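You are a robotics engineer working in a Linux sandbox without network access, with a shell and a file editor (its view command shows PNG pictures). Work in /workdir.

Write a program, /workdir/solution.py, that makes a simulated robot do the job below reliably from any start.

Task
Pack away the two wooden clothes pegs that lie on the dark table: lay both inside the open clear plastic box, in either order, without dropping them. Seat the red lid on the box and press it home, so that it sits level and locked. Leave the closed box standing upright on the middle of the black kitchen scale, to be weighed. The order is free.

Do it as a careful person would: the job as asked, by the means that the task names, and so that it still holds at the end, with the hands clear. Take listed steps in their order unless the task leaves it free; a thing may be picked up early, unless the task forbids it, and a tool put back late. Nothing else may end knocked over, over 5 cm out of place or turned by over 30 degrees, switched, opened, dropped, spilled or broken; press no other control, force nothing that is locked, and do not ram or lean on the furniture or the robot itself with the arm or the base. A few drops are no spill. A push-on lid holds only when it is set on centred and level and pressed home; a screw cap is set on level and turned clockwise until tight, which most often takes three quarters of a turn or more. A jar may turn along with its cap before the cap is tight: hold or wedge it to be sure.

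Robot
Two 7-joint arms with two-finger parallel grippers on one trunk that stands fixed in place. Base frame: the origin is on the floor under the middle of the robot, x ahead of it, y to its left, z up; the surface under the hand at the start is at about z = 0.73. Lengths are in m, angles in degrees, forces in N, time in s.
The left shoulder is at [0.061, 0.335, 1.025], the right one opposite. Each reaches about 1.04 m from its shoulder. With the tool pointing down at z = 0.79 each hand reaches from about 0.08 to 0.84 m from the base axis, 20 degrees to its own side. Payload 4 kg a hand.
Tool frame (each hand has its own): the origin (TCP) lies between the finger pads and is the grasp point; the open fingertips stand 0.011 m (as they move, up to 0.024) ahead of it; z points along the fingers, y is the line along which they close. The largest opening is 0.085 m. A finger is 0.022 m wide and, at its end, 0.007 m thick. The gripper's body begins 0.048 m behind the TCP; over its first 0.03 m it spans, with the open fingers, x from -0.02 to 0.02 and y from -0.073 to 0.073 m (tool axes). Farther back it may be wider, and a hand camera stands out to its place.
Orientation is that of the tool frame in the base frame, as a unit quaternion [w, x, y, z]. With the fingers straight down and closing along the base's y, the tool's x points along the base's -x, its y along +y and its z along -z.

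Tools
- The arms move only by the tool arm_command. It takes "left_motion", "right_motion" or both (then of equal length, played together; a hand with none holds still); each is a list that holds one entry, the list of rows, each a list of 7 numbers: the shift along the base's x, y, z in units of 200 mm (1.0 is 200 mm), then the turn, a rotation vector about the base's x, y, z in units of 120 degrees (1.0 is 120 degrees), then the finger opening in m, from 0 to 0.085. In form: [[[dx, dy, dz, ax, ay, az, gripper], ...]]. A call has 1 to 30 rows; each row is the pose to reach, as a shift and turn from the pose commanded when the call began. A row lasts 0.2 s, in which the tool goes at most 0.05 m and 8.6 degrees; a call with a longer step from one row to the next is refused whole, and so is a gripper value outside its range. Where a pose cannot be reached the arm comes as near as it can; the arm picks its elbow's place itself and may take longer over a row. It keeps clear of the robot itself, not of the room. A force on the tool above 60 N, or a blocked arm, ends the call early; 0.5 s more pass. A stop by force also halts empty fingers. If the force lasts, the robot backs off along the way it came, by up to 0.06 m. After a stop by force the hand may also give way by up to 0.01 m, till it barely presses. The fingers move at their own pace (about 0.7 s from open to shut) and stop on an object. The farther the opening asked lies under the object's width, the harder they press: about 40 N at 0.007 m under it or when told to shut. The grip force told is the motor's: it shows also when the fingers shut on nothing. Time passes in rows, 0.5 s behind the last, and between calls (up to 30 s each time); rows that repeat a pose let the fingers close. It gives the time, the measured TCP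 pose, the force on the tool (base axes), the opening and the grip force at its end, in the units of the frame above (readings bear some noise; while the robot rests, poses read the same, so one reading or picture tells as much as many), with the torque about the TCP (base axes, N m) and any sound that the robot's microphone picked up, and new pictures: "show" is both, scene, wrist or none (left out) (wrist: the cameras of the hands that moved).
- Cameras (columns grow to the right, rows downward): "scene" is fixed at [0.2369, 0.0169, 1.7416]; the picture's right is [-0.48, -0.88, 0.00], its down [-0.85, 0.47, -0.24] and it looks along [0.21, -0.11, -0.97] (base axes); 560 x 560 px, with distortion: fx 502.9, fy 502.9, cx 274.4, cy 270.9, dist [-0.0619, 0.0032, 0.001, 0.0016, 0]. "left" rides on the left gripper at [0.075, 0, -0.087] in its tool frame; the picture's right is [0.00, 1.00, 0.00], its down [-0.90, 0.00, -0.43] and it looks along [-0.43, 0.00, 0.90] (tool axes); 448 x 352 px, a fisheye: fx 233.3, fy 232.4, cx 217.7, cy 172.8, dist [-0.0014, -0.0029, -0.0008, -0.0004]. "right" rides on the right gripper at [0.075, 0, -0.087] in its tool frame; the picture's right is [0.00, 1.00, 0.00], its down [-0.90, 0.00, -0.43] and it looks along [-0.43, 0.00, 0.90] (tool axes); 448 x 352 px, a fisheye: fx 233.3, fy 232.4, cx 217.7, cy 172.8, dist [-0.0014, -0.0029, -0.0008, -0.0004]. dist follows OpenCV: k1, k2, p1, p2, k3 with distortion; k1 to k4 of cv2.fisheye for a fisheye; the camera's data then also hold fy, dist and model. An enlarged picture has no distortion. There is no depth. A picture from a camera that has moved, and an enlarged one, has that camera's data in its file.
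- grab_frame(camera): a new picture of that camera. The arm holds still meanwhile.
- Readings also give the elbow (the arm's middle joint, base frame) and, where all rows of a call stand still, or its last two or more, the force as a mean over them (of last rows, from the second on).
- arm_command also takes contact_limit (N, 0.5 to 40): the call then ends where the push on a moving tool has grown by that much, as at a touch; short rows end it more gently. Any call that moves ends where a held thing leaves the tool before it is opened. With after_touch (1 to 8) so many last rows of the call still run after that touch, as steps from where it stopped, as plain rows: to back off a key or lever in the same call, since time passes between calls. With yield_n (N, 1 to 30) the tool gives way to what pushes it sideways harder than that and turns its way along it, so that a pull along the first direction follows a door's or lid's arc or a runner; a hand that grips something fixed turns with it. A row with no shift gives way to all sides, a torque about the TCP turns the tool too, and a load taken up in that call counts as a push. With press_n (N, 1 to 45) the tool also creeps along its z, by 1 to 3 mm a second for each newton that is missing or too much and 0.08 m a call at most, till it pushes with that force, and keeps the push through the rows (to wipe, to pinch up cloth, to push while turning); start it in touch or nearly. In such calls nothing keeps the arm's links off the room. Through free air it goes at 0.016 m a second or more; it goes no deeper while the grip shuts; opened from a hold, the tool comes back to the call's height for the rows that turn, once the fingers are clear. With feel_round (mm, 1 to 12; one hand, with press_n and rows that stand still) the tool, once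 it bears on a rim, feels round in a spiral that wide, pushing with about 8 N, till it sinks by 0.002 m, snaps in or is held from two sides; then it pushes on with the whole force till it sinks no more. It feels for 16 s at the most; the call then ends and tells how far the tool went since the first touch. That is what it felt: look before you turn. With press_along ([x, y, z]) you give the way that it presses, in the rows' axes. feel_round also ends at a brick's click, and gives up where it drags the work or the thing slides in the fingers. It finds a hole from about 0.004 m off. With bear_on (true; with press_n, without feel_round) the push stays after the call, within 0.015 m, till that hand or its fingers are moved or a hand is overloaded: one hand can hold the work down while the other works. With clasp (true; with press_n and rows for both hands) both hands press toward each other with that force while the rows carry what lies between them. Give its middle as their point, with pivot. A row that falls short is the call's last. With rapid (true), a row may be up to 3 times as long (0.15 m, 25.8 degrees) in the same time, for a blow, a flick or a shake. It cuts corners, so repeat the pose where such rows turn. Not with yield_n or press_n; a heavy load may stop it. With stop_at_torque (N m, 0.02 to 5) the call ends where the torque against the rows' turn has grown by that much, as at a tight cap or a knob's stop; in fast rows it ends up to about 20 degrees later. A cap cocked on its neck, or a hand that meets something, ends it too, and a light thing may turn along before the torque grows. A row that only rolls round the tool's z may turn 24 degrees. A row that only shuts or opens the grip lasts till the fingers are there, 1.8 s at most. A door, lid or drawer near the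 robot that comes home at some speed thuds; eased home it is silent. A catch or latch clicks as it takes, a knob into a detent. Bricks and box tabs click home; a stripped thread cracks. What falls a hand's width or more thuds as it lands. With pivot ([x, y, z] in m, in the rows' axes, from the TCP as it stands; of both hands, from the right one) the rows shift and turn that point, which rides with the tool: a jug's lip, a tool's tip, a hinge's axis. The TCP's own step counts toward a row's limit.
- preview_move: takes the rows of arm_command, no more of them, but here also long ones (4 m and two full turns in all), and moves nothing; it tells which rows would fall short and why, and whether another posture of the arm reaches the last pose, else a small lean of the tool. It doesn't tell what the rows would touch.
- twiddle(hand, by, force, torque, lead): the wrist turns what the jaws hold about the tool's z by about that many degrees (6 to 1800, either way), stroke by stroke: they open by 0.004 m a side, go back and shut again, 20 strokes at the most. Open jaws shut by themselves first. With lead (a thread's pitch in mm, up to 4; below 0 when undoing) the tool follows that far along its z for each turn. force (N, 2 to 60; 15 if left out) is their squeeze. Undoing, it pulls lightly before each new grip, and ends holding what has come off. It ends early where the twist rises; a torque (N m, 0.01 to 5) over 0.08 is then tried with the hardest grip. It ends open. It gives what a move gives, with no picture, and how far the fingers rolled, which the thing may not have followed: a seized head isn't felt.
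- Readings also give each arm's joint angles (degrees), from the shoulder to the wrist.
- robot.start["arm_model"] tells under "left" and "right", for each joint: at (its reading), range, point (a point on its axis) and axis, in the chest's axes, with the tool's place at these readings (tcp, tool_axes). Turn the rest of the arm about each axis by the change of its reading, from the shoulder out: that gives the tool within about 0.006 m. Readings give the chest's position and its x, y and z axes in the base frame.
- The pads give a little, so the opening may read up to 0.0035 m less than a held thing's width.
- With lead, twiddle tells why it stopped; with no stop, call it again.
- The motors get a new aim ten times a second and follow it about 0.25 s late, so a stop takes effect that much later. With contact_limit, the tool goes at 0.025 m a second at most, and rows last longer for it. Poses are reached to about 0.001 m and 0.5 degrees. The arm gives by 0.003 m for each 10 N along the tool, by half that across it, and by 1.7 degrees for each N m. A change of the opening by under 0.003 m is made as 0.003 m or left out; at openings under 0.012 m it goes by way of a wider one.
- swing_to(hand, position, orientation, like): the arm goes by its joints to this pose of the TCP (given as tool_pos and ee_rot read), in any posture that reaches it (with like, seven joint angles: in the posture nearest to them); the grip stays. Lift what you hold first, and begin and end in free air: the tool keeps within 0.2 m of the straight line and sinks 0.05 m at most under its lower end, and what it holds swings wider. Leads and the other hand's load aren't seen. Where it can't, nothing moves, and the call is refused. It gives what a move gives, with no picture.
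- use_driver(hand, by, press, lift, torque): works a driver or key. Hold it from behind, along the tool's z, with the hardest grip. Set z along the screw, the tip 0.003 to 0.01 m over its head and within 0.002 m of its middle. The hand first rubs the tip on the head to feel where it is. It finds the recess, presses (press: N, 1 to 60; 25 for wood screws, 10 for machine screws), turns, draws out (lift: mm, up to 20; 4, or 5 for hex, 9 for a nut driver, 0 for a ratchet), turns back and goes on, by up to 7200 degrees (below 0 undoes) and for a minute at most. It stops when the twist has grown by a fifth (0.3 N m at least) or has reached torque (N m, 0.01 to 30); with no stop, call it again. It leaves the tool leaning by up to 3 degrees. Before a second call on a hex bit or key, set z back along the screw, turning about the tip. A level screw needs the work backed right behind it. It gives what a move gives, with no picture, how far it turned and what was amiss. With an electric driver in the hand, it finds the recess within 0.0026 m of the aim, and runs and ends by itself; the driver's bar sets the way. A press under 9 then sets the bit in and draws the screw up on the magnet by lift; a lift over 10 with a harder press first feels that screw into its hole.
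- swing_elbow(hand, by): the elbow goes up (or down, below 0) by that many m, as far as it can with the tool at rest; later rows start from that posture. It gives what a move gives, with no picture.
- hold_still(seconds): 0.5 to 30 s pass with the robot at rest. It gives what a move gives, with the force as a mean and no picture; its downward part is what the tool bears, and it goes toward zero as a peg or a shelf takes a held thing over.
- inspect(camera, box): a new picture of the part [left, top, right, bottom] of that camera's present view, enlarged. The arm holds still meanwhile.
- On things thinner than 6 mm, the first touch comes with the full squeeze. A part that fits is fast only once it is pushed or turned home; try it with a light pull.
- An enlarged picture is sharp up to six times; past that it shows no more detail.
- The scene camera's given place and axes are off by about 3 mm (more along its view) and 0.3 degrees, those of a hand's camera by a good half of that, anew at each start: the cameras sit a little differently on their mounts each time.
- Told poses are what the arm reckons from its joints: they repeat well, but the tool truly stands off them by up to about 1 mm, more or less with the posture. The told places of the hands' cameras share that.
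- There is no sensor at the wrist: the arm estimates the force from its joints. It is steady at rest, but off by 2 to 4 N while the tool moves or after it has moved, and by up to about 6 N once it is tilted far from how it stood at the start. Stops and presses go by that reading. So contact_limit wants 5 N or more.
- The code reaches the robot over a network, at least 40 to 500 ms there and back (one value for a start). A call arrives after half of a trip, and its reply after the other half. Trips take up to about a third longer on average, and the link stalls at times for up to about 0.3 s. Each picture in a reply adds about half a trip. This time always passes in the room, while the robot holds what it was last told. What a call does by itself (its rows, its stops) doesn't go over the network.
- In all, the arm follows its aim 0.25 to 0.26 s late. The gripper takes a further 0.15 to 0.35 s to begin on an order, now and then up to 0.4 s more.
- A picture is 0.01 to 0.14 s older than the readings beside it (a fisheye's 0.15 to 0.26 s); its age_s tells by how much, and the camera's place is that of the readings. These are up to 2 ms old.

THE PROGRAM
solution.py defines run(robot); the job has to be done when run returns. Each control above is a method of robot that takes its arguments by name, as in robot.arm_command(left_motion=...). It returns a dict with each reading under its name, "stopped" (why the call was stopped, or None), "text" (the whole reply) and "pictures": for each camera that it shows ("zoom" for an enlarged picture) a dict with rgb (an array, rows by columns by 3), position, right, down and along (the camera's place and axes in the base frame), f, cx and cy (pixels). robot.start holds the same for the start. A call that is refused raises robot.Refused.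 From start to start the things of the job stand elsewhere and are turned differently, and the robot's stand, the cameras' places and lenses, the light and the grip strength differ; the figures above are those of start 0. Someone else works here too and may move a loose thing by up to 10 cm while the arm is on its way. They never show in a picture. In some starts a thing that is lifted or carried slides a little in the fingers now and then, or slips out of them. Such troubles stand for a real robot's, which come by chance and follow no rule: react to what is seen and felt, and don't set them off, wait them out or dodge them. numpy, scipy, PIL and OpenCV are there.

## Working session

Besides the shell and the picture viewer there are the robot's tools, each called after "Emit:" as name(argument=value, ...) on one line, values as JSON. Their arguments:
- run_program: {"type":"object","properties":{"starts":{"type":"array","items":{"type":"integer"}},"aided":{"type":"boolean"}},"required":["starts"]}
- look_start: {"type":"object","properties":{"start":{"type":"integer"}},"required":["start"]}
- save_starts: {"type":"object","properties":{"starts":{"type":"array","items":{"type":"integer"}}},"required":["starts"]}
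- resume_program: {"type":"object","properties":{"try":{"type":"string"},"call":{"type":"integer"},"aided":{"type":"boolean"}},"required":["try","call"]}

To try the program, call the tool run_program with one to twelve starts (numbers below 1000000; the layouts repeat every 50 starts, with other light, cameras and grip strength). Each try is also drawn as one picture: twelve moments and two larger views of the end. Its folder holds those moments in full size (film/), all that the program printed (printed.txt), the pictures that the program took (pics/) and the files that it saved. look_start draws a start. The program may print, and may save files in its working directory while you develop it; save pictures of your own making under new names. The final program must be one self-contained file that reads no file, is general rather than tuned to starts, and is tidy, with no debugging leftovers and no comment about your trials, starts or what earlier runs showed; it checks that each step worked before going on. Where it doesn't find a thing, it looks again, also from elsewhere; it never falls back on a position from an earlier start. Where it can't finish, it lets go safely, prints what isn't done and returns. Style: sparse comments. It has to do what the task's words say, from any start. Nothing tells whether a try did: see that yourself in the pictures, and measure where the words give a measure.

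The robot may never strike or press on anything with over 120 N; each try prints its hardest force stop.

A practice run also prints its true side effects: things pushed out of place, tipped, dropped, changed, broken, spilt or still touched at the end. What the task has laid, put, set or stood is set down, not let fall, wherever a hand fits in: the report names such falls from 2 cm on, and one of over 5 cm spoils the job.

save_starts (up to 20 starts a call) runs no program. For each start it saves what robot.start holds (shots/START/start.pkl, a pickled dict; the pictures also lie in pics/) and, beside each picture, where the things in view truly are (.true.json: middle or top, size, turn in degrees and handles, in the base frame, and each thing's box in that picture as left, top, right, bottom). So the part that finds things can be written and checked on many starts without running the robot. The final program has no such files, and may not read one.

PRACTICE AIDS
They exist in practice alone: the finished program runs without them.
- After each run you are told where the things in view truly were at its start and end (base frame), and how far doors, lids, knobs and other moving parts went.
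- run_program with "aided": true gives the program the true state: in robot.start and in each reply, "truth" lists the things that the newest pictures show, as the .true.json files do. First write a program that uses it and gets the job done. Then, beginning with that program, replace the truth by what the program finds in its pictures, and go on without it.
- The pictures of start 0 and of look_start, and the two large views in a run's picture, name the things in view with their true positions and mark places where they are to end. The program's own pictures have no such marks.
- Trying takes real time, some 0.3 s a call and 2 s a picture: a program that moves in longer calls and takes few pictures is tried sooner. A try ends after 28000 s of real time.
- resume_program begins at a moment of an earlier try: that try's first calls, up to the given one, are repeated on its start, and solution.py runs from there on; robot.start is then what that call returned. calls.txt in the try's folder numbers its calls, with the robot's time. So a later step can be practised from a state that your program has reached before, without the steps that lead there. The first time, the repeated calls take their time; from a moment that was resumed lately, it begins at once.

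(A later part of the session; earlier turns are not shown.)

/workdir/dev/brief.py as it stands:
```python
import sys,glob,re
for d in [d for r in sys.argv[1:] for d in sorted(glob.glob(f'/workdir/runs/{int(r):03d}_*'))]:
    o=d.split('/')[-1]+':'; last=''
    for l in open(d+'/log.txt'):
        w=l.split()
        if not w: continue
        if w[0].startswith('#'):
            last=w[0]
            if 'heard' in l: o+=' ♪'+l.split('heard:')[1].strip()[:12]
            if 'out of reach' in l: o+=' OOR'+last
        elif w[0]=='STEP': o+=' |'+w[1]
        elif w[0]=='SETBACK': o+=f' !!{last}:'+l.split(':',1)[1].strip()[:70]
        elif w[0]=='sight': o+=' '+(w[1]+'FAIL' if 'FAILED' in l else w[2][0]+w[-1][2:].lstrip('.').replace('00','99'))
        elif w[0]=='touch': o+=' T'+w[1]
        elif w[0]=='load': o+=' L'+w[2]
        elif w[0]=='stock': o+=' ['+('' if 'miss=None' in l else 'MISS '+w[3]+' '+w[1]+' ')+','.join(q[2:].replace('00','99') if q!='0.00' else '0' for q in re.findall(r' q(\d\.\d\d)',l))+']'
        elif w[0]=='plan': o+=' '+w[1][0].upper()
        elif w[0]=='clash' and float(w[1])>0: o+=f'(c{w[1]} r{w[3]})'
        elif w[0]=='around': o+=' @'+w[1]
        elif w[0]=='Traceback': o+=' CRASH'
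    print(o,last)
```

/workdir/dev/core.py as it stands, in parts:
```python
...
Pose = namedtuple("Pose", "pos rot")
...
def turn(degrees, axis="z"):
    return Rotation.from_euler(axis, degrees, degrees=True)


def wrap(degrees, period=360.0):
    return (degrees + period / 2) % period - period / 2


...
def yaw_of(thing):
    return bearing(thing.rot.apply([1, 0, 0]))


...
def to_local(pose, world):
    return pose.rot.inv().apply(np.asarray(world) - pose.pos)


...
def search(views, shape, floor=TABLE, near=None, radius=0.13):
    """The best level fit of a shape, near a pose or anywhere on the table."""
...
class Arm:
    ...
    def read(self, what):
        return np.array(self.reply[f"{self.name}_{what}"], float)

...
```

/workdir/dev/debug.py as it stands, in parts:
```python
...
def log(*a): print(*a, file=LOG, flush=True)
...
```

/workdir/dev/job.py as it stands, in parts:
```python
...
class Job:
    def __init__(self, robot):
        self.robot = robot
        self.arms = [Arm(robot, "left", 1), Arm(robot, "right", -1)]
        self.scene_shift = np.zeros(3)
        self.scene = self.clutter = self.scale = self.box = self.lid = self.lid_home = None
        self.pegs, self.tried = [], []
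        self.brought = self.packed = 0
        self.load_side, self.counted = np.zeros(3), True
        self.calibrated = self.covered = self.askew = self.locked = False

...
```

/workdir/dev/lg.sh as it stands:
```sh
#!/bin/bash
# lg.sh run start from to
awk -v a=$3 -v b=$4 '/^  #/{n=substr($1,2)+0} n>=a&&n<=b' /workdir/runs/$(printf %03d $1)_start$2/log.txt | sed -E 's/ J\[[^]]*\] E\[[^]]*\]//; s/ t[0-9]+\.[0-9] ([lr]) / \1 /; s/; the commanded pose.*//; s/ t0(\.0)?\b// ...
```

Emit:
run_program(starts=[64,65,66,67,68,69,70,71,72,73], aided=true)

```text
start 64: the program ran to its end; ended at 419 s after 222 calls; force stops 0; side effects: none; picture: runs/038_start64/film.png
truly, at the start (base frame, m): clothes peg middle [0.873, 0.059, 0.735], turned 34.0 degrees; kit box middle [0.569, -0.146, 0.76], turned -90.0 degrees; clothes peg middle [0.588, -0.349, 0.735], turned 19.0 degrees; kitchen scale pan top [0.482, 0.08, 0.748], turned -90.0 degrees; white spray button middle [0.612, -0.405, 0.839], slid to -0.0 (shut 0.0, open 0.005); kitchen scale middle [0.464, 0.08, 0.739], turned -90.0 degrees; white spray head middle [0.612, -0.405, 0.807], turned 70.0 degrees; kitchen scale tare button middle [0.378, 0.025, 0.749], slid to -0.0 (shut 0.0, open 0.002); blue spray button middle [0.584, 0.4, 0.837], slid to -0.0 (shut 0.0, open 0.005); pink spray button middle [0.682, -0.432, 0.837], slid to -0.0 (shut 0.0, open 0.005); white-topped spray bottle middle [0.612, -0.405, 0.777], turned 70.0 degrees; blue spray head middle [0.584, 0.4, 0.805], turned 0.0 degrees; dip tube of the white head middle [0.612, -0.401, 0.756], turned to -0.1 degrees (shut -32.0, open 32.0); pink spray head middle [0.682, -0.432, 0.805], turned -140.0 degrees; lid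 middle [0.36, 0.28, 0.738], turned 180.0 degrees; purple spray button middle [0.739, -0.423, 0.837], slid to -0.0 (shut 0.0, open 0.005)
truly, at the end (base frame, m): clothes peg middle [0.463, 0.083, 0.757], turned 48.0 degrees; kit box middle [0.482, 0.08, 0.778], turned 179.0 degrees; clothes peg middle [0.5, 0.08, 0.757], turned 47.0 degrees; kitchen scale pan top [0.482, 0.08, 0.748], turned -90.0 degrees; blue spray button middle [0.584, 0.4, 0.837], slid to -0.0 (shut 0.0, open 0.005); white spray button middle [0.612, -0.405, 0.839], slid to -0.0 (shut 0.0, open 0.005); blue spray head middle [0.584, 0.4, 0.805], turned 0.0 degrees; white spray head middle [0.612, -0.405, 0.807], turned 70.0 degrees; blue-topped spray bottle middle [0.584, 0.4, 0.776], turned 0.0 degrees; white-topped spray bottle middle [0.612, -0.405, 0.777], turned 70.0 degrees; dip tube of the white head middle [0.612, -0.401, 0.756], turned to -0.1 degrees (shut -32.0, open 32.0); pink spray button middle [0.682, -0.432, 0.837], slid to -0.0 (shut 0.0, open 0.005); pink spray head middle [0.682, -0.432, 0.805], turned -140.0 degrees; green spray button middle [0.694, 0.42, 0.839], slid to -0.0 (shut 0.0, open 0.005); green spray head middle [0.694, 0.42, 0.807], turned -120.0 degrees; sponge middle [0.64, 0.57, 0.746]
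truly, parts that move: white spray button slides from 0 (shut) to 5 (open) mm: -0 at the start, -0 to -0 on the way, -0 at the end; kitchen scale tare button slides from 0 (shut) to 2 (open) mm: -0 at the start, -0 to -0 on the way, -0 at the end; blue spray button slides from 0 (shut) to 5 (open) mm: -0 at the start, -0 to -0 on the way, -0 at the end; pink spray button slides from 0 (shut) to 5 (open) mm: -0 at the start, -0 to -0 on the way, -0 at the end; dip tube of the white head turns from -32 (shut) to 32 (open) degrees: -0.1 at the start, -0.1 to -0.1 on the way, -0.1 at the end; purple spray button slides from 0 (shut) to 5 (open) mm: -0 at the start, -0 to -0 on the way, -0 at the end; green spray button slides from 0 (shut) to 5 (open) mm: -0 at the start, -0 to -0 on the way, -0 at the end; dip tube of the green head turns from -32 (shut) to 32 (open) degrees: -0.1 at the start, -0.1 to -0.1 on the way, -0.1 at the end
Done.

start 65: the program ran to its end; ended at 386 s after 189 calls; force stops 0; side effects: none; picture: runs/038_start65/film.png
truly, at the start (base frame, m): clothes peg middle [0.647, -0.209, 0.735], turned -111.0 degrees; kit box middle [0.427, -0.147, 0.76], turned 4.0 degrees; clothes peg middle [0.581, -0.318, 0.735], turned 12.0 degrees; kitchen scale pan top [0.424, 0.03, 0.748], turned -90.0 degrees; white spray button middle [0.612, -0.455, 0.839], slid to -0.0 (shut 0.0, open 0.005); white spray head middle [0.612, -0.455, 0.807], turned 70.0 degrees; pink spray button middle [0.682, -0.482, 0.837], slid to -0.0 (shut 0.0, open 0.005); pink spray head middle [0.682, -0.482, 0.805], turned -140.0 degrees; white-topped spray bottle middle [0.612, -0.455, 0.777], turned 70.0 degrees; purple spray button middle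 [0.739, -0.473, 0.837], slid to -0.0 (shut 0.0, open 0.005); kitchen scale middle [0.406, 0.03, 0.739], turned -90.0 degrees; purple spray head middle [0.739, -0.473, 0.805], turned -30.0 degrees; pink-topped spray bottle middle [0.682, -0.482, 0.776], turned -140.0 degrees; kitchen scale tare button middle [0.32, -0.025, 0.749], slid to -0.0 (shut 0.0, open 0.002); blue spray button middle [0.526, 0.35, 0.837], slid to -0.0 (shut 0.0, open 0.005); lid middle [0.36, 0.23, 0.738], turned 180.0 degrees
truly, at the end (base frame, m): clothes peg middle [0.404, 0.033, 0.757], turned -136.0 degrees; kit box middle [0.424, 0.029, 0.778], turned -2.0 degrees; clothes peg middle [0.444, 0.029, 0.757], turned 47.0 degrees; kitchen scale pan top [0.424, 0.03, 0.748], turned -90.0 degrees; blue spray button middle [0.526, 0.35, 0.837], slid to -0.0 (shut 0.0, open 0.005); blue spray head middle [0.526, 0.35, 0.805], turned 0.0 degrees; white spray button middle [0.612, -0.455, 0.839], slid to -0.0 (shut 0.0, open 0.005); white spray head middle [0.612, -0.455, 0.807], turned 70.0 degrees; blue-topped spray bottle middle [0.526, 0.35, 0.776], turned 0.0 degrees; green spray button middle [0.636, 0.37, 0.839], slid to -0.0 (shut 0.0, open 0.005); white-topped spray bottle middle [0.612, -0.455, 0.777], turned 70.0 degrees; green spray head middle [0.636, 0.37, 0.807], turned -120.0 degrees; dip tube of the white head middle [0.612, -0.451, 0.756], turned to -0.1 degrees (shut -32.0, open 32.0); pink spray button middle [0.682, -0.482, 0.837], slid to -0.0 (shut 0.0, open 0.005); pink spray head middle [0.682, -0.482, 0.805], turned -140.0 degrees; sponge middle [0.64, 0.52, 0.746]
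truly, parts that move: white spray button slides from 0 (shut) to 5 (open) mm: -0 at the start, -0 to -0 on the way, -0 at the end; pink spray button slides from 0 (shut) to 5 (open) mm: -0 at the start, -0 to -0 on the way, -0 at the end; purple spray button slides from 0 (shut) to 5 (open) mm: -0 at the start, -0 to -0 on the way, -0 at the end; kitchen scale tare button slides from 0 (shut) to 2 (open) mm: -0 at the start, -0 to -0 on the way, -0 at the end; blue spray button slides from 0 (shut) to 5 (open) mm: -0 at the start, -0 to -0 on the way, -0 at the end; flip lid of the solution bottle turns from 0 (shut) to 150 (open) degrees: -0 at the start, -0 to -0 on the way, -0 at the end; green spray button slides from 0 (shut) to 5 (open) mm: -0 at the start, -0 to -0 on the way, -0 at the end; dip tube of the white head turns from -32 (shut) to 32 (open) degrees: -0.1 at the start, -0.1 to -0.1 on the way, -0.1 at the end
Setback: a thing is not where it was
Done.

start 66: the program ran to its end; ended at 419 s after 212 calls; force stops 0; side effects: none; picture: runs/038_start66/film.png
truly, at the start (base frame, m): clothes peg middle [0.912, -0.155, 0.735], turned -48.0 degrees; kit box middle [0.573, -0.223, 0.76], turned 86.0 degrees; clothes peg middle [0.585, -0.408, 0.735], turned -68.0 degrees; kitchen scale pan top [0.505, -0.02, 0.748], turned -90.0 degrees; white spray button middle [0.562, -0.505, 0.839], slid to -0.0 (shut 0.0, open 0.005); white spray head middle [0.562, -0.505, 0.807], turned 70.0 degrees; pink spray button middle [0.632, -0.532, 0.837], slid to -0.0 (shut 0.0, open 0.005); pink spray head middle [0.632, -0.532, 0.805], turned -140.0 degrees; white-topped spray bottle middle [0.562, -0.505, 0.777], turned 70.0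 degrees; dip tube of the white head middle [0.562, -0.501, 0.756], turned to -0.1 degrees (shut -32.0, open 32.0); purple spray button middle [0.689, -0.523, 0.837], slid to -0.0 (shut 0.0, open 0.005); purple spray head middle [0.689, -0.523, 0.805], turned -30.0 degrees; pink-topped spray bottle middle [0.632, -0.532, 0.776], turned -140.0 degrees; kitchen scale middle [0.487, -0.02, 0.739], turned -90.0 degrees; purple-topped spray bottle middle [0.689, -0.523, 0.776], turned -30.0 degrees; flip lid of the solution bottle middle [0.794, -0.539, 0.893], turned to -0.0 degrees (shut 0.0, open 150.0)
truly, at the end (base frame, m): clothes peg middle [0.524, -0.018, 0.757], turned 47.0 degrees; kit box middle [0.505, -0.02, 0.778], turned -1.0 degrees; clothes peg middle [0.488, -0.018, 0.757], turned 48.0 degrees; kitchen scale pan top [0.505, -0.02, 0.748], turned -90.0 degrees; white spray button middle [0.562, -0.505, 0.839], slid to -0.0 (shut 0.0, open 0.005); white spray head middle [0.562, -0.505, 0.807], turned 70.0 degrees; white-topped spray bottle middle [0.562, -0.505, 0.777], turned 70.0 degrees; pink spray button middle [0.632, -0.532, 0.837], slid to -0.0 (shut 0.0, open 0.005); pink spray head middle [0.632, -0.532, 0.805], turned -140.0 degrees; sponge middle [0.59, 0.47, 0.746]; blue spray button middle [0.607, 0.3, 0.837], slid to -0.0 (shut 0.0, open 0.005); blue spray head middle [0.607, 0.3, 0.805], turned 0.0 degrees; purple spray button middle [0.689, -0.523, 0.837], slid to -0.0 (shut 0.0, open 0.005); pink-topped spray bottle middle [0.632, -0.532, 0.776], turned -140.0 degrees; purple spray head middle [0.689, -0.523, 0.805], turned -30.0 degrees; dip tube of the pink head middle [0.635, -0.53, 0.756], turned to -0.1 degrees (shut -32.0, open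 32.0)
truly, parts that move: white spray button slides from 0 (shut) to 5 (open) mm: -0 at the start, -0 to -0 on the way, -0 at the end; pink spray button slides from 0 (shut) to 5 (open) mm: -0 at the start, -0 to -0 on the way, -0 at the end; dip tube of the white head turns from -32 (shut) to 32 (open) degrees: -0.1 at the start, -0.1 to -0.1 on the way, -0.1 at the end; purple spray button slides from 0 (shut) to 5 (open) mm: -0 at the start, -0 to -0 on the way, -0 at the end; flip lid of the solution bottle turns from 0 (shut) to 150 (open) degrees: -0 at the start, -0 to -0 on the way, -0 at the end; blue spray button slides from 0 (shut) to 5 (open) mm: -0 at the start, -0 to -0 on the way, -0 at the end; kitchen scale tare button slides from 0 (shut) to 2 (open) mm: -0 at the start, -0 to -0 on the way, -0 at the end; green spray button slides from 0 (shut) to 5 (open) mm: -0 at the start, -0 to -0 on the way, -0 at the end
Setback: a thing is not where it was
Done.

start 67: the program ran to its end; ended at 396 s after 222 calls; force stops 0; side effects: none; picture: runs/038_start67/film.png
truly, at the start (base frame, m): clothes peg middle [0.969, 0.105, 0.735], turned 39.0 degrees; kit box middle [0.477, -0.311, 0.76], turned 83.0 degrees; clothes peg middle [0.992, -0.239, 0.735], turned -19.0 degrees; kitchen scale pan top [0.595, 0.08, 0.748], turned -90.0 degrees; white spray button middle [0.612, -0.405, 0.839], slid to -0.0 (shut 0.0, open 0.005); white spray head middle [0.612, -0.405, 0.807], turned 70.0 degrees; pink spray button middle [0.682, -0.432, 0.837], slid to -0.0 (shut 0.0, open 0.005); pink spray head middle [0.682, -0.432, 0.805], turned -140.0 degrees; white-topped spray bottle middle [0.612, -0.405, 0.777], turned 70.0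 degrees; kitchen scale tare button middle [0.491, 0.025, 0.749], slid to -0.0 (shut 0.0, open 0.002); purple spray button middle [0.739, -0.423, 0.837], slid to -0.0 (shut 0.0, open 0.005); purple spray head middle [0.739, -0.423, 0.805], turned -30.0 degrees; kitchen scale middle [0.577, 0.08, 0.739], turned -90.0 degrees; pink-topped spray bottle middle [0.682, -0.432, 0.776], turned -140.0 degrees; lid middle [0.36, 0.28, 0.738], turned 180.0 degrees; purple-topped spray bottle middle [0.739, -0.423, 0.776], turned -30.0 degrees
truly, at the end (base frame, m): clothes peg middle [0.614, 0.081, 0.757], turned 47.0 degrees; kit box middle [0.595, 0.08, 0.778], turned -1.0 degrees; clothes peg middle [0.577, 0.081, 0.757], turned 48.0 degrees; kitchen scale pan top [0.595, 0.08, 0.748], turned -90.0 degrees; white spray button middle [0.612, -0.405, 0.839], slid to -0.0 (shut 0.0, open 0.005); white spray head middle [0.612, -0.405, 0.807], turned 70.0 degrees; white-topped spray bottle middle [0.612, -0.405, 0.777], turned 70.0 degrees; dip tube of the white head middle [0.612, -0.401, 0.756], turned to -0.1 degrees (shut -32.0, open 32.0); pink spray button middle [0.682, -0.432, 0.837], slid to -0.0 (shut 0.0, open 0.005); pink spray head middle [0.682, -0.432, 0.805], turned -140.0 degrees; blue spray button middle [0.697, 0.4, 0.837], slid to -0.0 (shut 0.0, open 0.005); sponge middle [0.64, 0.57, 0.746]; blue spray head middle [0.697, 0.4, 0.805], turned 0.0 degrees; pink-topped spray bottle middle [0.682, -0.432, 0.776], turned -140.0 degrees; purple spray button middle [0.739, -0.423, 0.837], slid to -0.0 (shut 0.0, open 0.005); dip tube of the pink head middle [0.685, -0.43, 0.756], turned to -0.1 degrees (shut -32.0, open 32.0)
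truly, parts that move: white spray button slides from 0 (shut) to 5 (open) mm: -0 at the start, -0 to -0 on the way, -0 at the end; pink spray button slides from 0 (shut) to 5 (open) mm: -0 at the start, -0 to -0 on the way, -0 at the end; kitchen scale tare button slides from 0 (shut) to 2 (open) mm: -0 at the start, -0 to -0 on the way, -0 at the end; purple spray button slides from 0 (shut) to 5 (open) mm: -0 at the start, -0 to -0 on the way, -0 at the end; flip lid of the solution bottle turns from 0 (shut) to 150 (open) degrees: -0 at the start, -0 to -0 on the way, -0 at the end; blue spray button slides from 0 (shut) to 5 (open) mm: -0 at the start, -0 to -0 on the way, -0 at the end; green spray button slides from 0 (shut) to 5 (open) mm: -0 at the start, -0 to -0 on the way, -0 at the end; dip tube of the pink head turns from -32 (shut) to 32 (open) degrees: -0.1 at the start, -0.1 to -0.1 on the way, -0.1 at the end
Done.

start 68: the program ran to its end; ended at 418 s after 221 calls; force stops 0; side effects: none; picture: runs/038_start68/film.png
truly, at the start (base frame, m): clothes peg middle [0.932, -0.075, 0.735], turned 139.0 degrees; kit box middle [0.406, -0.302, 0.76], turned 123.0 degrees; clothes peg middle [0.836, -0.251, 0.735], turned 32.0 degrees; kitchen scale pan top [0.602, 0.03, 0.748], turned -90.0 degrees; white spray button middle [0.613, -0.455, 0.839], slid to -0.0 (shut 0.0, open 0.005); white spray head middle [0.613, -0.455, 0.807], turned 70.0 degrees; pink spray button middle [0.682, -0.481, 0.837], slid to -0.0 (shut 0.0, open 0.005); white-topped spray bottle middle [0.613, -0.455, 0.777], turned 70.0 degrees; pink spray head middle [0.682, -0.481, 0.805], turned -140.0 degrees; purple spray button middle [0.739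, -0.473, 0.837], slid to -0.0 (shut 0.0, open 0.005); pink-topped spray bottle middle [0.682, -0.481, 0.776], turned -140.0 degrees; purple spray head middle [0.739, -0.473, 0.805], turned -30.0 degrees; sponge middle [0.64, 0.52, 0.746]; blue spray button middle [0.704, 0.35, 0.837], slid to -0.0 (shut 0.0, open 0.005); purple-topped spray bottle middle [0.739, -0.473, 0.776], turned -30.0 degrees; blue spray head middle [0.704, 0.35, 0.805], turned 0.0 degrees
truly, at the end (base frame, m): clothes peg middle [0.584, 0.029, 0.757], turned -132.0 degrees; kit box middle [0.601, 0.027, 0.778], turned -1.0 degrees; clothes peg middle [0.619, 0.027, 0.757], turned 47.0 degrees; kitchen scale pan top [0.602, 0.03, 0.748], turned -90.0 degrees; white spray button middle [0.613, -0.455, 0.839], slid to -0.0 (shut 0.0, open 0.005); white spray head middle [0.613, -0.455, 0.807], turned 70.0 degrees; white-topped spray bottle middle [0.613, -0.455, 0.777], turned 70.0 degrees; dip tube of the white head middle [0.612, -0.451, 0.756], turned to -0.1 degrees (shut -32.0, open 32.0); pink spray button middle [0.682, -0.481, 0.837], slid to -0.0 (shut 0.0, open 0.005); pink spray head middle [0.682, -0.481, 0.805], turned -140.0 degrees; sponge middle [0.64, 0.52, 0.746]; pink-topped spray bottle middle [0.682, -0.481, 0.776], turned -140.0 degrees; blue spray button middle [0.704, 0.35, 0.837], slid to -0.0 (shut 0.0, open 0.005); purple spray button middle [0.739, -0.473, 0.837], slid to -0.0 (shut 0.0, open 0.005); dip tube of the pink head middle [0.685, -0.48, 0.756], turned to -0.1 degrees (shut -32.0, open 32.0)
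truly, parts that move: white spray button slides from 0 (shut) to 5 (open) mm: -0 at the start, -0 to -0 on the way, -0 at the end; pink spray button slides from 0 (shut) to 5 (open) mm: -0 at the start, -0 to -0 on the way, -0 at the end; purple spray button slides from 0 (shut) to 5 (open) mm: -0 at the start, -0 to -0 on the way, -0 at the end; blue spray button slides from 0 (shut) to 5 (open) mm: -0 at the start, -0 to -0 on the way, -0 at the end; flip lid of the solution bottle turns from 0 (shut) to 150 (open) degrees: -0 at the start, -0 to -0 on the way, -0 at the end; kitchen scale tare button slides from 0 (shut) to 2 (open) mm: -0 at the start, -0 to -0 on the way, -0 at the end; green spray button slides from 0 (shut) to 5 (open) mm: -0 at the start, -0 to -0 on the way, -0 at the end; dip tube of the white head turns from -32 (shut) to 32 (open) degrees: -0.1 at the start, -0.1 to -0.1 on the way, -0.1 at the end
Done.

start 69: the program ran to its end; ended at 348 s after 194 calls; force stops 0; side effects: none; picture: runs/038_start69/film.png
truly, at the start (base frame, m): clothes peg middle [0.705, -0.07, 0.735], turned -165.0 degrees; kit box middle [0.559, -0.257, 0.76], turned -139.0 degrees; clothes peg middle [0.921, -0.214, 0.735], turned -161.0 degrees; kitchen scale pan top [0.59, 0.08, 0.748], turned -90.0 degrees; white spray button middle [0.612, -0.405, 0.839], slid to -0.0 (shut 0.0, open 0.005); white spray head middle [0.612, -0.405, 0.807], turned 70.0 degrees; white-topped spray bottle middle [0.612, -0.405, 0.777], turned 70.0 degrees; pink spray button middle [0.682, -0.432, 0.837], slid to -0.0 (shut 0.0, open 0.005); pink spray head middle [0.682, -0.432, 0.805], turned -140.0 degrees; kitchen scale tare button middle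 [0.486, 0.025, 0.749], slid to -0.0 (shut 0.0, open 0.002); purple spray button middle [0.739, -0.423, 0.837], slid to -0.0 (shut 0.0, open 0.005); purple spray head middle [0.739, -0.423, 0.805], turned -30.0 degrees; pink-topped spray bottle middle [0.682, -0.432, 0.776], turned -140.0 degrees; kitchen scale middle [0.572, 0.08, 0.739], turned -90.0 degrees; purple-topped spray bottle middle [0.739, -0.423, 0.776], turned -30.0 degrees; lid middle [0.36, 0.28, 0.738], turned 180.0 degrees
truly, at the end (base frame, m): clothes peg middle [0.571, 0.081, 0.757], turned -129.0 degrees; kit box middle [0.59, 0.08, 0.778], turned 180.0 degrees; clothes peg middle [0.61, 0.081, 0.757], turned -132.0 degrees; kitchen scale pan top [0.59, 0.08, 0.748], turned -90.0 degrees; white spray button middle [0.612, -0.405, 0.839], slid to -0.0 (shut 0.0, open 0.005); white spray head middle [0.612, -0.405, 0.807], turned 70.0 degrees; white-topped spray bottle middle [0.612, -0.405, 0.777], turned 70.0 degrees; dip tube of the white head middle [0.612, -0.401, 0.756], turned to -0.1 degrees (shut -32.0, open 32.0); pink spray button middle [0.682, -0.432, 0.837], slid to -0.0 (shut 0.0, open 0.005); pink spray head middle [0.682, -0.432, 0.805], turned -140.0 degrees; blue spray button middle [0.692, 0.4, 0.837], slid to -0.0 (shut 0.0, open 0.005); sponge middle [0.64, 0.57, 0.746]; blue spray head middle [0.692, 0.4, 0.805], turned 0.0 degrees; pink-topped spray bottle middle [0.682, -0.432, 0.776], turned -140.0 degrees; purple spray button middle [0.739, -0.423, 0.837], slid to -0.0 (shut 0.0, open 0.005); dip tube of the pink head middle [0.685, -0.43, 0.756], turned to -0.1 degrees (shut -32.0, open 32.0)
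truly, parts that move: white spray button slides from 0 (shut) to 5 (open) mm: -0 at the start, -0 to -0 on the way, -0 at the end; pink spray button slides from 0 (shut) to 5 (open) mm: -0 at the start, -0 to -0 on the way, -0 at the end; kitchen scale tare button slides from 0 (shut) to 2 (open) mm: -0 at the start, -0 to -0 on the way, -0 at the end; purple spray button slides from 0 (shut) to 5 (open) mm: -0 at the start, -0 to -0 on the way, -0 at the end; blue spray button slides from 0 (shut) to 5 (open) mm: -0 at the start, -0 to -0 on the way, -0 at the end; green spray button slides from 0 (shut) to 5 (open) mm: -0 at the start, -0 to -0 on the way, -0 at the end; dip tube of the white head turns from -32 (shut) to 32 (open) degrees: -0.1 at the start, -0.1 to -0.1 on the way, -0.1 at the end; dip tube of the green head turns from -32 (shut) to 32 (open) degrees: -0.1 at the start, -0.1 to -0.1 on the way, -0.1 at the end
Done.

start 70: the program ran to its end; ended at 367 s after 211 calls; force stops 0; side effects: none; picture: runs/038_start70/film.png
truly, at the start (base frame, m): clothes peg middle [0.512, -0.183, 0.735], turned -176.0 degrees; kit box middle [0.469, -0.315, 0.76], turned -81.0 degrees; clothes peg middle [0.856, -0.186, 0.735], turned -108.0 degrees; kitchen scale pan top [0.479, -0.02, 0.748], turned -90.0 degrees; white spray button middle [0.662, -0.505, 0.839], slid to -0.0 (shut 0.0, open 0.005); white spray head middle [0.662, -0.505, 0.807], turned 70.0 degrees; pink spray button middle [0.732, -0.532, 0.837], slid to -0.0 (shut 0.0, open 0.005); pink spray head middle [0.732, -0.532, 0.805], turned -140.0 degrees; white-topped spray bottle middle [0.662, -0.505, 0.777], turned 70.0 degrees; purple spray button middle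 [0.789, -0.523, 0.837], slid to -0.0 (shut 0.0, open 0.005); pink-topped spray bottle middle [0.732, -0.532, 0.776], turned -140.0 degrees; purple spray head middle [0.789, -0.523, 0.805], turned -30.0 degrees; kitchen scale middle [0.461, -0.02, 0.739], turned -90.0 degrees; blue spray button middle [0.581, 0.3, 0.837], slid to -0.0 (shut 0.0, open 0.005); blue spray head middle [0.581, 0.3, 0.805], turned 0.0 degrees; purple-topped spray bottle middle [0.789, -0.523, 0.776], turned -30.0 degrees
truly, at the end (base frame, m): clothes peg middle [0.463, -0.018, 0.757], turned -131.0 degrees; kit box middle [0.479, -0.019, 0.778], turned 0.0 degrees; clothes peg middle [0.499, -0.016, 0.757], turned -132.0 degrees; kitchen scale pan top [0.479, -0.02, 0.748], turned -90.0 degrees; blue spray button middle [0.581, 0.3, 0.837], slid to -0.0 (shut 0.0, open 0.005); white spray button middle [0.662, -0.505, 0.839], slid to -0.0 (shut 0.0, open 0.005); blue spray head middle [0.581, 0.3, 0.805], turned 0.0 degrees; white spray head middle [0.662, -0.505, 0.807], turned 70.0 degrees; blue-topped spray bottle middle [0.581, 0.3, 0.776], turned 0.0 degrees; white-topped spray bottle middle [0.662, -0.505, 0.777], turned 70.0 degrees; dip tube of the white head middle [0.662, -0.501, 0.756], turned to -0.1 degrees (shut -32.0, open 32.0); green spray button middle [0.691, 0.32, 0.839], slid to -0.0 (shut 0.0, open 0.005)
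truly, parts that move: white spray button slides from 0 (shut) to 5 (open) mm: -0 at the start, -0 to -0 on the way, -0 at the end; pink spray button slides from 0 (shut) to 5 (open) mm: -0 at the start, -0 to -0 on the way, -0 at the end; purple spray button slides from 0 (shut) to 5 (open) mm: -0 at the start, -0 to -0 on the way, -0 at the end; blue spray button slides from 0 (shut) to 5 (open) mm: -0 at the start, -0 to -0 on the way, -0 at the end; flip lid of the solution bottle turns from 0 (shut) to 150 (open) degrees: -0 at the start, -0 to -0 on the way, -0 at the end; green spray button slides from 0 (shut) to 5 (open) mm: -0 at the start, -0 to -0 on the way, -0 at the end; kitchen scale tare button slides from 0 (shut) to 2 (open) mm: -0 at the start, -0 to -0 on the way, -0 at the end; dip tube of the green head turns from -32 (shut) to 32 (open) degrees: -0.1 at the start, -0.1 to -0.1 on the way, -0.1 at the end
Setback: a thing is not where it was
Done.

start 71: the program ran to its end; ended at 377 s after 194 calls; force stops 0; side effects: none; picture: runs/038_start71/film.png
truly, at the start (base frame, m): clothes peg middle [0.864, -0.157, 0.735], turned 164.0 degrees; kit box middle [0.632, -0.138, 0.76], turned -20.0 degrees; clothes peg middle [0.747, -0.255, 0.735], turned 172.0 degrees; kitchen scale pan top [0.591, 0.08, 0.748], turned -90.0 degrees; white spray button middle [0.612, -0.405, 0.839], slid to -0.0 (shut 0.0, open 0.005); white spray head middle [0.612, -0.405, 0.807], turned 70.0 degrees; kitchen scale tare button middle [0.487, 0.025, 0.749], slid to -0.0 (shut 0.0, open 0.002); kitchen scale middle [0.573, 0.08, 0.739], turned -90.0 degrees; pink spray button middle [0.682, -0.432, 0.837], slid to -0.0 (shut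 0.0, open 0.005); lid middle [0.36, 0.28, 0.738], turned 180.0 degrees; white-topped spray bottle middle [0.612, -0.405, 0.777], turned 70.0 degrees; pink spray head middle [0.682, -0.432, 0.805], turned -140.0 degrees; purple spray button middle [0.739, -0.423, 0.837], slid to -0.0 (shut 0.0, open 0.005); purple spray head middle [0.739, -0.423, 0.805], turned -30.0 degrees; pink-topped spray bottle middle [0.682, -0.432, 0.776], turned -140.0 degrees; blue spray button middle [0.693, 0.4, 0.837], slid to -0.0 (shut 0.0, open 0.005)
truly, at the end (base frame, m): clothes peg middle [0.574, 0.082, 0.757], turned -133.0 degrees; kit box middle [0.591, 0.079, 0.778], turned -1.0 degrees; clothes peg middle [0.61, 0.08, 0.757], turned -133.0 degrees; kitchen scale pan top [0.591, 0.08, 0.748], turned -90.0 degrees; white spray button middle [0.612, -0.405, 0.839], slid to -0.0 (shut 0.0, open 0.005); white spray head middle [0.612, -0.405, 0.807], turned 70.0 degrees; white-topped spray bottle middle [0.612, -0.405, 0.777], turned 70.0 degrees; dip tube of the white head middle [0.612, -0.401, 0.756], turned to -0.1 degrees (shut -32.0, open 32.0); pink spray button middle [0.682, -0.432, 0.837], slid to -0.0 (shut 0.0, open 0.005); pink spray head middle [0.682, -0.432, 0.805], turned -140.0 degrees; blue spray button middle [0.693, 0.4, 0.837], slid to -0.0 (shut 0.0, open 0.005); blue spray head middle [0.693, 0.4, 0.805], turned 0.0 degrees; pink-topped spray bottle middle [0.682, -0.432, 0.776], turned -140.0 degrees; purple spray button middle [0.739, -0.423, 0.837], slid to -0.0 (shut 0.0, open 0.005); dip tube of the pink head middle [0.685, -0.43, 0.756], turned to -0.1 degrees (shut -32.0, open 32.0)
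truly, parts that move: white spray button slides from 0 (shut) to 5 (open) mm: -0 at the start, -0 to -0 on the way, -0 at the end; kitchen scale tare button slides from 0 (shut) to 2 (open) mm: -0 at the start, -0 to -0 on the way, -0 at the end; pink spray button slides from 0 (shut) to 5 (open) mm: -0 at the start, -0 to -0 on the way, -0 at the end; purple spray button slides from 0 (shut) to 5 (open) mm: -0 at the start, -0 to -0 on the way, -0 at the end; blue spray button slides from 0 (shut) to 5 (open) mm: -0 at the start, -0 to -0 on the way, -0 at the end; green spray button slides from 0 (shut) to 5 (open) mm: -0 at the start, -0 to -0 on the way, -0 at the end; dip tube of the pink head turns from -32 (shut) to 32 (open) degrees: -0.1 at the start, -0.1 to -0.1 on the way, -0.1 at the end; dip tube of the green head turns from -32 (shut) to 32 (open) degrees: -0.1 at the start, -0.1 to -0.1 on the way, -0.1 at the end
Done.

start 72: the program ran to its end; ended at 375 s after 209 calls; force stops 0; side effects: none; picture: runs/038_start72/film.png
truly, at the start (base frame, m): clothes peg middle [0.771, -0.228, 0.735], turned 113.0 degrees; kit box middle [0.411, -0.3, 0.76], turned 149.0 degrees; clothes peg middle [0.807, -0.097, 0.735], turned -5.0 degrees; kitchen scale pan top [0.461, 0.03, 0.748], turned -90.0 degrees; white spray button middle [0.612, -0.455, 0.839], slid to -0.0 (shut 0.0, open 0.005); white spray head middle [0.612, -0.455, 0.807], turned 70.0 degrees; kitchen scale middle [0.443, 0.03, 0.739], turned -90.0 degrees; kitchen scale tare button middle [0.357, -0.025, 0.749], slid to -0.0 (shut 0.0, open 0.002); pink spray button middle [0.682, -0.482, 0.837], slid to -0.0 (shut 0.0, open 0.005); white-topped spray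 bottle middle [0.612, -0.455, 0.777], turned 70.0 degrees; blue spray button middle [0.563, 0.35, 0.837], slid to -0.0 (shut 0.0, open 0.005); pink spray head middle [0.682, -0.482, 0.805], turned -140.0 degrees; blue spray head middle [0.563, 0.35, 0.805], turned 0.0 degrees; purple spray button middle [0.739, -0.473, 0.837], slid to -0.0 (shut 0.0, open 0.005); green spray button middle [0.673, 0.37, 0.839], slid to -0.0 (shut 0.0, open 0.005); purple spray head middle [0.739, -0.473, 0.805], turned -30.0 degrees
truly, at the end (base frame, m): clothes peg middle [0.443, 0.03, 0.757], turned -133.0 degrees; kit box middle [0.461, 0.028, 0.778], turned 179.0 degrees; clothes peg middle [0.481, 0.029, 0.757], turned 46.0 degrees; kitchen scale pan top [0.461, 0.03, 0.748], turned -90.0 degrees; white spray button middle [0.612, -0.455, 0.839], slid to -0.0 (shut 0.0, open 0.005); blue spray button middle [0.563, 0.35, 0.837], slid to -0.0 (shut 0.0, open 0.005); white spray head middle [0.612, -0.455, 0.807], turned 70.0 degrees; blue spray head middle [0.563, 0.35, 0.805], turned 0.0 degrees; white-topped spray bottle middle [0.612, -0.455, 0.777], turned 70.0 degrees; blue-topped spray bottle middle [0.563, 0.35, 0.776], turned 0.0 degrees; dip tube of the white head middle [0.612, -0.451, 0.756], turned to -0.1 degrees (shut -32.0, open 32.0); pink spray button middle [0.682, -0.482, 0.837], slid to -0.0 (shut 0.0, open 0.005); pink spray head middle [0.682, -0.482, 0.805], turned -140.0 degrees; green spray button middle [0.673, 0.37, 0.839], slid to -0.0 (shut 0.0, open 0.005); green spray head middle [0.673, 0.37, 0.807], turned -120.0 degrees; sponge middle [0.64, 0.52, 0.746]
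truly, parts that move: white spray button slides from 0 (shut) to 5 (open) mm: -0 at the start, -0 to -0 on the way, -0 at the end; kitchen scale tare button slides from 0 (shut) to 2 (open) mm: -0 at the start, -0 to -0 on the way, -0 at the end; pink spray button slides from 0 (shut) to 5 (open) mm: -0 at the start, -0 to -0 on the way, -0 at the end; blue spray button slides from 0 (shut) to 5 (open) mm: -0 at the start, -0 to -0 on the way, -0 at the end; purple spray button slides from 0 (shut) to 5 (open) mm: -0 at the start, -0 to -0 on the way, -0 at the end; green spray button slides from 0 (shut) to 5 (open) mm: -0 at the start, -0 to -0 on the way, -0 at the end; dip tube of the white head turns from -32 (shut) to 32 (open) degrees: -0.1 at the start, -0.1 to -0.1 on the way, -0.1 at the end; dip tube of the green head turns from -32 (shut) to 32 (open) degrees: -0.1 at the start, -0.1 to -0.1 on the way, -0.1 at the end
Done.

start 73: the program ran to its end; ended at 412 s after 221 calls; force stops 0; side effects: none; picture: runs/038_start73/film.png
truly, at the start (base frame, m): clothes peg middle [0.872, -0.059, 0.735], turned 19.0 degrees; kit box middle [0.481, -0.263, 0.76], turned 52.0 degrees; clothes peg middle [0.947, -0.258, 0.735], turned 92.0 degrees; kitchen scale pan top [0.568, 0.11, 0.748], turned -90.0 degrees; white spray button middle [0.662, -0.405, 0.839], slid to -0.0 (shut 0.0, open 0.005); white spray head middle [0.662, -0.405, 0.807], turned 70.0 degrees; kitchen scale tare button middle [0.464, 0.055, 0.749], slid to -0.0 (shut 0.0, open 0.002); white-topped spray bottle middle [0.662, -0.405, 0.777], turned 70.0 degrees; kitchen scale middle [0.55, 0.11, 0.739], turned -90.0 degrees; pink spray button middle [0.732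, -0.432, 0.837], slid to -0.0 (shut 0.0, open 0.005); pink spray head middle [0.732, -0.432, 0.805], turned -140.0 degrees; lid middle [0.41, 0.28, 0.738], turned 180.0 degrees; pink-topped spray bottle middle [0.732, -0.432, 0.776], turned -140.0 degrees; purple spray button middle [0.789, -0.423, 0.837], slid to -0.0 (shut 0.0, open 0.005); purple spray head middle [0.789, -0.423, 0.805], turned -30.0 degrees; purple-topped spray bottle middle [0.789, -0.423, 0.776], turned -30.0 degrees
truly, at the end (base frame, m): clothes peg middle [0.587, 0.11, 0.757], turned 46.0 degrees; kit box middle [0.568, 0.11, 0.778], turned -2.0 degrees; clothes peg middle [0.548, 0.11, 0.757], turned 47.0 degrees; kitchen scale pan top [0.568, 0.11, 0.748], turned -90.0 degrees; white spray button middle [0.662, -0.405, 0.839], slid to -0.0 (shut 0.0, open 0.005); white spray head middle [0.662, -0.405, 0.807], turned 70.0 degrees; blue spray button middle [0.67, 0.43, 0.837], slid to -0.0 (shut 0.0, open 0.005); blue spray head middle [0.67, 0.43, 0.805], turned 0.0 degrees; white-topped spray bottle middle [0.662, -0.405, 0.777], turned 70.0 degrees; dip tube of the white head middle [0.662, -0.401, 0.756], turned to -0.1 degrees (shut -32.0, open 32.0); blue-topped spray bottle middle [0.67, 0.43, 0.776], turned 0.0 degrees; pink spray button middle [0.732, -0.432, 0.837], slid to -0.0 (shut 0.0, open 0.005); pink spray head middle [0.732, -0.432, 0.805], turned -140.0 degrees
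truly, parts that move: white spray button slides from 0 (shut) to 5 (open) mm: -0 at the start, -0 to -0 on the way, -0 at the end; kitchen scale tare button slides from 0 (shut) to 2 (open) mm: -0 at the start, -0 to -0 on the way, -0 at the end; pink spray button slides from 0 (shut) to 5 (open) mm: -0 at the start, -0 to -0 on the way, -0 at the end; purple spray button slides from 0 (shut) to 5 (open) mm: -0 at the start, -0 to -0 on the way, -0 at the end; blue spray button slides from 0 (shut) to 5 (open) mm: -0 at the start, -0 to -0 on the way, -0 at the end; green spray button slides from 0 (shut) to 5 (open) mm: -0 at the start, -0 to -0 on the way, -0 at the end; dip tube of the white head turns from -32 (shut) to 32 (open) degrees: -0.1 at the start, -0.1 to -0.1 on the way, -0.1 at the end; dip tube of the green head turns from -32 (shut) to 32 (open) degrees: -0.1 at the start, -0.1 to -0.1 on the way, -0.1 at the end
Done.
```

```bash
cd /workdir/dev; python3 brief.py 38 | sed -E 's/ \[[0-9,]*\]//g; s/ [bpls][0-9]{2}//g; s/ @v[0-9]+//g; s/a thing is not where it was//g; s/.calibrate//' | cut -c1-420; for s in 65 66 70; do grep -B12 -m1 "FAILED" ../runs/038_start$s/log.txt | grep -E "TRUE" | tail -2 | sed -E 's/ y[-0-9.]* t[0-9]*//g; s/lid.*//' ; done
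```

```text
038_start64:  |place_box R T-0.5 |pack_peg R R T-0.6 |pack_peg R T-1.5 L0.96 |pack_peg R(c0.11 r0.018) R(c0.69 r0.015) T-0.2 |pack_peg R T-1.1 L1.93 |seat_lid L(c1.78 r0.012) T0.0 T0.0 ♪snap |press_lid T-0.3 |None #221
038_start65:  |place_box R T-0.0 |pack_peg R T-1.1 L0.99 |pack_peg R v27FAIL !!#95: |count_pegs L1.12 |pack_peg R T-1.4 L1.90 |seat_lid L(c1.62 r0.012) T-0.1 T-0.3 |press_lid T-0.0 ♪snap |None #188
038_start66:  |place_box R v10FAIL !!#33: |place_box R T-1.0 |pack_peg R T-1.0 L1.01 |pack_peg R R T0.5 |pack_peg R T-1.1 L2.01 |seat_lid R(c2.34 r0.011) T-0.0 T0.7 |press_lid T-0.2 ♪snap |None #211
038_start67:  |place_box R T0.0 |pack_peg R R T0.4 |pack_peg R T-1.0 L0.97 |pack_peg L L T0.5 |pack_peg L T-1.2 L1.46 |seat_lid L(c1.78 r0.012) T0.0 T0.4 |press_lid T-0.0 ♪snap |None #221
038_start68:  |place_box R T-0.2 |pack_peg R R T2.3 |pack_peg R T-1.3 L1.06 |pack_peg R R T0.7 |pack_peg R T-1.2 L1.91 |seat_lid L(c1.78 r0.012) T0.1 T1.0 |press_lid T-0.2 ♪snap |None #220
038_start69:  |place_box R T-0.2 |pack_peg R R T-0.4 |pack_peg R T3.3 L1.14 |pack_peg R T-1.4 L2.14 |seat_lid L(c1.78 r0.012) T0.0 T0.3 |press_lid T-0.1 ♪snap |None #193
038_start70:  |place_box R T-0.3 |pack_peg R v18FAIL !!#62: |pack_peg R R T-0.2 |pack_peg R(c1.34 r0.111) T-1.0 L1.08 |pack_peg R T-1.5 L2.06 |seat_lid L(c1.78 r0.012) T0.6 T1.0 |press_lid T-0.1 ♪snap |None #210
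038_start71:  |place_box R T0.5 |pack_peg R R T0.0 |pack_peg R T-0.9 L1.04 |pack_peg R T-1.3 L1.93 |seat_lid L(c1.78 r0.012) T-0.2 T-0.1 |press_lid T0.2 ♪snap |None #193
038_start72:  |place_box R T0.4 [MISS box v13 76,99,91,81,74] |pack_peg R T6.7 L1.05 [MISS box v23 76,99,99,81,76] |pack_peg R R T-0.6 [MISS box v31 77,99,99,76] |pack_peg R T-0.9 L2.03 [MISS box v41 76,92,99,84] |seat_lid L(c1.78 r0.012) T-0.2 T-1.0 |press_lid T-0.3 ♪snap |None #208
038_start73:  |place_box R T0.1 |pack_peg R R T-0.4 |pack_peg R R T-0.5 |pack_peg R T-0.9 L0.95 |pack_peg R T-0.6 L1.85 |seat_lid L(c0.81 r0.015) T1.5 T0.2 |press_lid T-0.0 ♪snap |None #220
     TRUE peg[0.408, 0.031, 0.757] box[0.423, 0.03, 0.778] peg[0.581, -0.318, 0.735]
     TRUE peg[0.408, 0.031, 0.757] box[0.423, 0.03, 0.778] peg[0.657, -0.348, 0.735]
     TRUE peg[0.912, -0.155, 0.735] box[0.573, -0.223, 0.76] peg[0.585, -0.408, 0.735]
     TRUE peg[0.912, -0.155, 0.735] box[0.533, -0.266, 0.76] peg[0.585, -0.408, 0.735]
     TRUE peg[0.512, -0.183, 0.735] box[0.479, -0.02, 0.778] peg[0.856, -0.186, 0.735] 
     TRUE peg[0.441, -0.133, 0.735] box[0.479, -0.02, 0.778] peg[0.856, -0.186, 0.735] 
```

```bash
cd /workdir/dev && cat > t9.py <<'E'
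import re,glob,numpy as np
from core import *
rows=[]
for d in [d for r in (17,19,20,31,32,38) for d in sorted(glob.glob(f'/workdir/runs/{r:03d}_*'))]:
    L=open(d+'/log.txt').read().split('\n')
    for i,l in enumerate(L):
        if l.startswith('   touch') and any(x.startswith('   load') for x in L[i:i+9]) and not any('STEP' in x for x in L[i:i+7]):
            t=float(l.split()[1]); m=re.search(r'#(\d+) \S+ ([lr]) n\d+ \[([^\]]*)\] \[([^\]]*)\] F\[([^\]]*)\] w(\S+)',L[i-1])
            p=np.array(m[3].split(','),float); e=np.array(m[4].split(),float)
            T=[x for x in L[:i] if 'TRUE' in x and 'box' in x][-1]; b=re.search(r'box\[([^\]]*)\] y(\S+)',T)
            T2=[x for x in L[i:] if 'TRUE' in x and 'box' in x][0]; b2=re.search(r'box\[([^\]]*)\] y(\S+)',T2)
            box=Pose(np.array(b[1].split(','),float),turn(wrap(float(b[2]),180))); loc=to_local(box,p)*1000
            rows.append((t,d.split('/')[-1],m[1],m[2],loc[:2].round(1),round(wrap(e[0]-yaw_of(box),180),1),e[1:],p[2],m[6],np.rint(1000*(np.array(b2[1].split(','),float)-box.pos))[:2],round(wrap(float(b2[2])-float(b[2])))))
rows.sort(key=lambda r:-r[0]); print(len(rows))
for r in rows[:11]+rows[30:120:30]: print(*r)
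E
python3 t9.py
```

```text
118
8.2 020_start36 75 l [-19.4   0.7] 48.0 [-0.  0.] 0.7869 0.0124 [1. 0.] 1
7.8 032_start56 94 r [-18.6  -0.7] 47.6 [0.2 0.2] 0.7865 0.0124 [0. 1.] 0
7.2 031_start45 110 r [18.8 -0.7] 47.9 [-0.2 -0.4] 0.7859 0.0125 [1. 1.] 0
7.0 017_start9 98 r [17.6 -0.6] 47.5 [ 0.5 -0.1] 0.7857 0.0124 [0. 0.] 0
7.0 020_start30 76 r [-18.6  -1.6] 47.4 [0.1 0.2] 0.7857 0.0122 [0. 0.] 0
6.9 017_start8 55 r [-17.2  -0.5] 47.2 [0.3 0.2] 0.7856 0.0124 [0. 1.] 0
6.7 038_start72 80 r [-18.5  -0.1] 48.0 [ 0.3 -0.1] 0.7854 0.0119 [0. 0.] 0
6.6 020_start33 129 l [18.2 -1.8] 48.3 [ 0.3 -0.2] 0.7853 0.0125 [1. 0.] 0
6.5 032_start52 106 r [-18.3   0. ] 48.2 [0.2 0.2] 0.7852 0.0125 [2. 1.] 0
6.4 017_start12 89 l [17.5 -1.1] 48.3 [0.1 0.1] 0.7851 0.0122 [ 0. -1.] 0
6.1 031_start42 155 r [19.9 -0. ] 47.4 [ 0.3 -0.2] 0.7848 0.0119 [2. 1.] 0
-0.6 019_start27 160 l [18.6 -0.9] 48.0 [-0.  -0.1] 0.7781 0.0125 [ 0. -1.] -1
-1.0 032_start55 104 l [-18.4  -0.5] 47.8 [-0.2 -0.2] 0.7777 0.0119 [0. 0.] 0
-1.3 031_start49 93 r [-18.1  -0.8] 48.1 [ 0.1 -0. ] 0.7774 0.0125 [0. 0.] 0
```

```bash
cd /workdir/dev && for a in "38 72 77 82" "32 56 91 96" "31 45 107 112" "20 36 72 77" "31 49 89 95"; do echo == $a; ./lg.sh $a 150 | grep -E "#|touch" | sed 's/stopped in //; s/ (.* hand)//'; done
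```

```text
== 38 72 77 82
 #77 r n1 [0.4428, 0.0292, 0.8457] [48.4 -0.2 -0.2] F[ 0 -1 1] w0.0119
 #78 r n20 [0.442, 0.0295, 0.7876] [48.0 -0.0 -0.1] F[0 0 1] w0.0119
 #79 r n16 [0.443, 0.0301, 0.7856] [47.9 0.0 -0.3] F[1 0 2] w0.0119 row 5: TOUCH
 #80 r n15 [0.4425, 0.0299, 0.7854] [48.0 0.3 -0.1] F[1 1 1] w0.0119 row 4: TOUCH
 touch 6.7 z=0.7854
 #81 r n3 [0.4422, 0.0296, 0.787] [48.1 -0.2 0.2] F[0 0 0] w0.0173
 #82 r n4 [0.4424, 0.029, 0.8575] [48.1 -0.0 0.3] F[-1 -1 0] w0.0173
== 32 56 91 96
 #92 r n1 [0.4114, 0.0787, 0.8465] [48.2 -0.1 0.0] F[0 0 0] w0.0124
 #93 r n20 [0.4102, 0.0791, 0.7867] [47.6 -0.1 0.2] F[2 0 2] w0.0124
 #94 r n15 [0.4104, 0.0793, 0.7865] [47.6 0.2 0.2] F[1 0 2] w0.0124 row 4: TOUCH
 touch 7.8 z=0.7865
 #95 r n3 [0.4105, 0.0791, 0.7876] [47.6 0.2 0.2] F[0 1 0] w0.0172
 #96 r n4 [0.41, 0.0795, 0.8582] [47.6 0.2 0.2] F[-1 0 -1] w0.0172
== 31 45 107 112
 #108 r n1 [0.4166, 0.0802, 0.8466] [48.9 0.2 0.1] F[2 0 1] w0.0125
 #109 r n20 [0.4179, 0.0793, 0.7865] [49.0 0.3 0.0] F[1 0 1] w0.0125
 #110 r n15 [0.4178, 0.0806, 0.7859] [48.9 -0.2 -0.4] F[ 1 -1 2] w0.0125 row 4: TOUCH
 touch 7.2 z=0.7859
 #111 r n3 [0.4179, 0.0805, 0.7871] [48.9 -0.2 -0.4] F[1 0 0] w0.0173
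 #112 r n4 [0.4179, 0.08, 0.8576] [48.9 -0.0 -0.4] F[-1 0 -1] w0.0173
== 20 36 72 77
 #73 l n1 [0.3818, -0.0186, 0.847] [-133.0 -0.1 0.0] F[ 0 -2 1] w0.0124
 #74 l n21 [0.381, -0.0188, 0.787] [-133.0 -0.0 -0.1] F[-1 -2 2] w0.0124
 #75 l n16 [0.3816, -0.019, 0.7869] [-133.0 -0.0 0.0] F[ 0 -2 2] w0.0124 row 3: TOUCH
 touch 8.2 z=0.7869
 #76 l n3 [0.3815, -0.0186, 0.7882] [-133.0 -0.0 0.0] F[-1 -1 1] w0.0172
 #77 l n4 [0.381, -0.018, 0.8584] [-133.0 -0.0 0.0] F[ 0 -2 0] w0.0172
== 31 49 89 95
 #90 r n1 [0.6157, -0.0208, 0.8468] [48.1 0.0 0.1] F[1 0 2] w0.0125
 #91 r n21 [0.6149, -0.02, 0.7863] [48.1 0.1 -0.0] F[1 1 2] w0.0125
 #92 r n15 [0.6147, -0.0199, 0.7774] [48.1 0.0 0.1] F[0 1 2] w0.0125 row 12: TOUCH
 #93 r n8 [0.6159, -0.0198, 0.7774] [48.1 0.1 -0.0] F[-1 1 3] w0.0125 row 5: TOUCH
 touch -1.3 z=0.7774
 #94 r n3 [0.6148, -0.0203, 0.7788] [48.0 -0.2 -0.1] F[ 1 -1 1] w0.0172
 #95 r n4 [0.615, -0.0205, 0.8494] [48.0 -0.2 -0.2] F[ 0 -1 2] w0.0172
```

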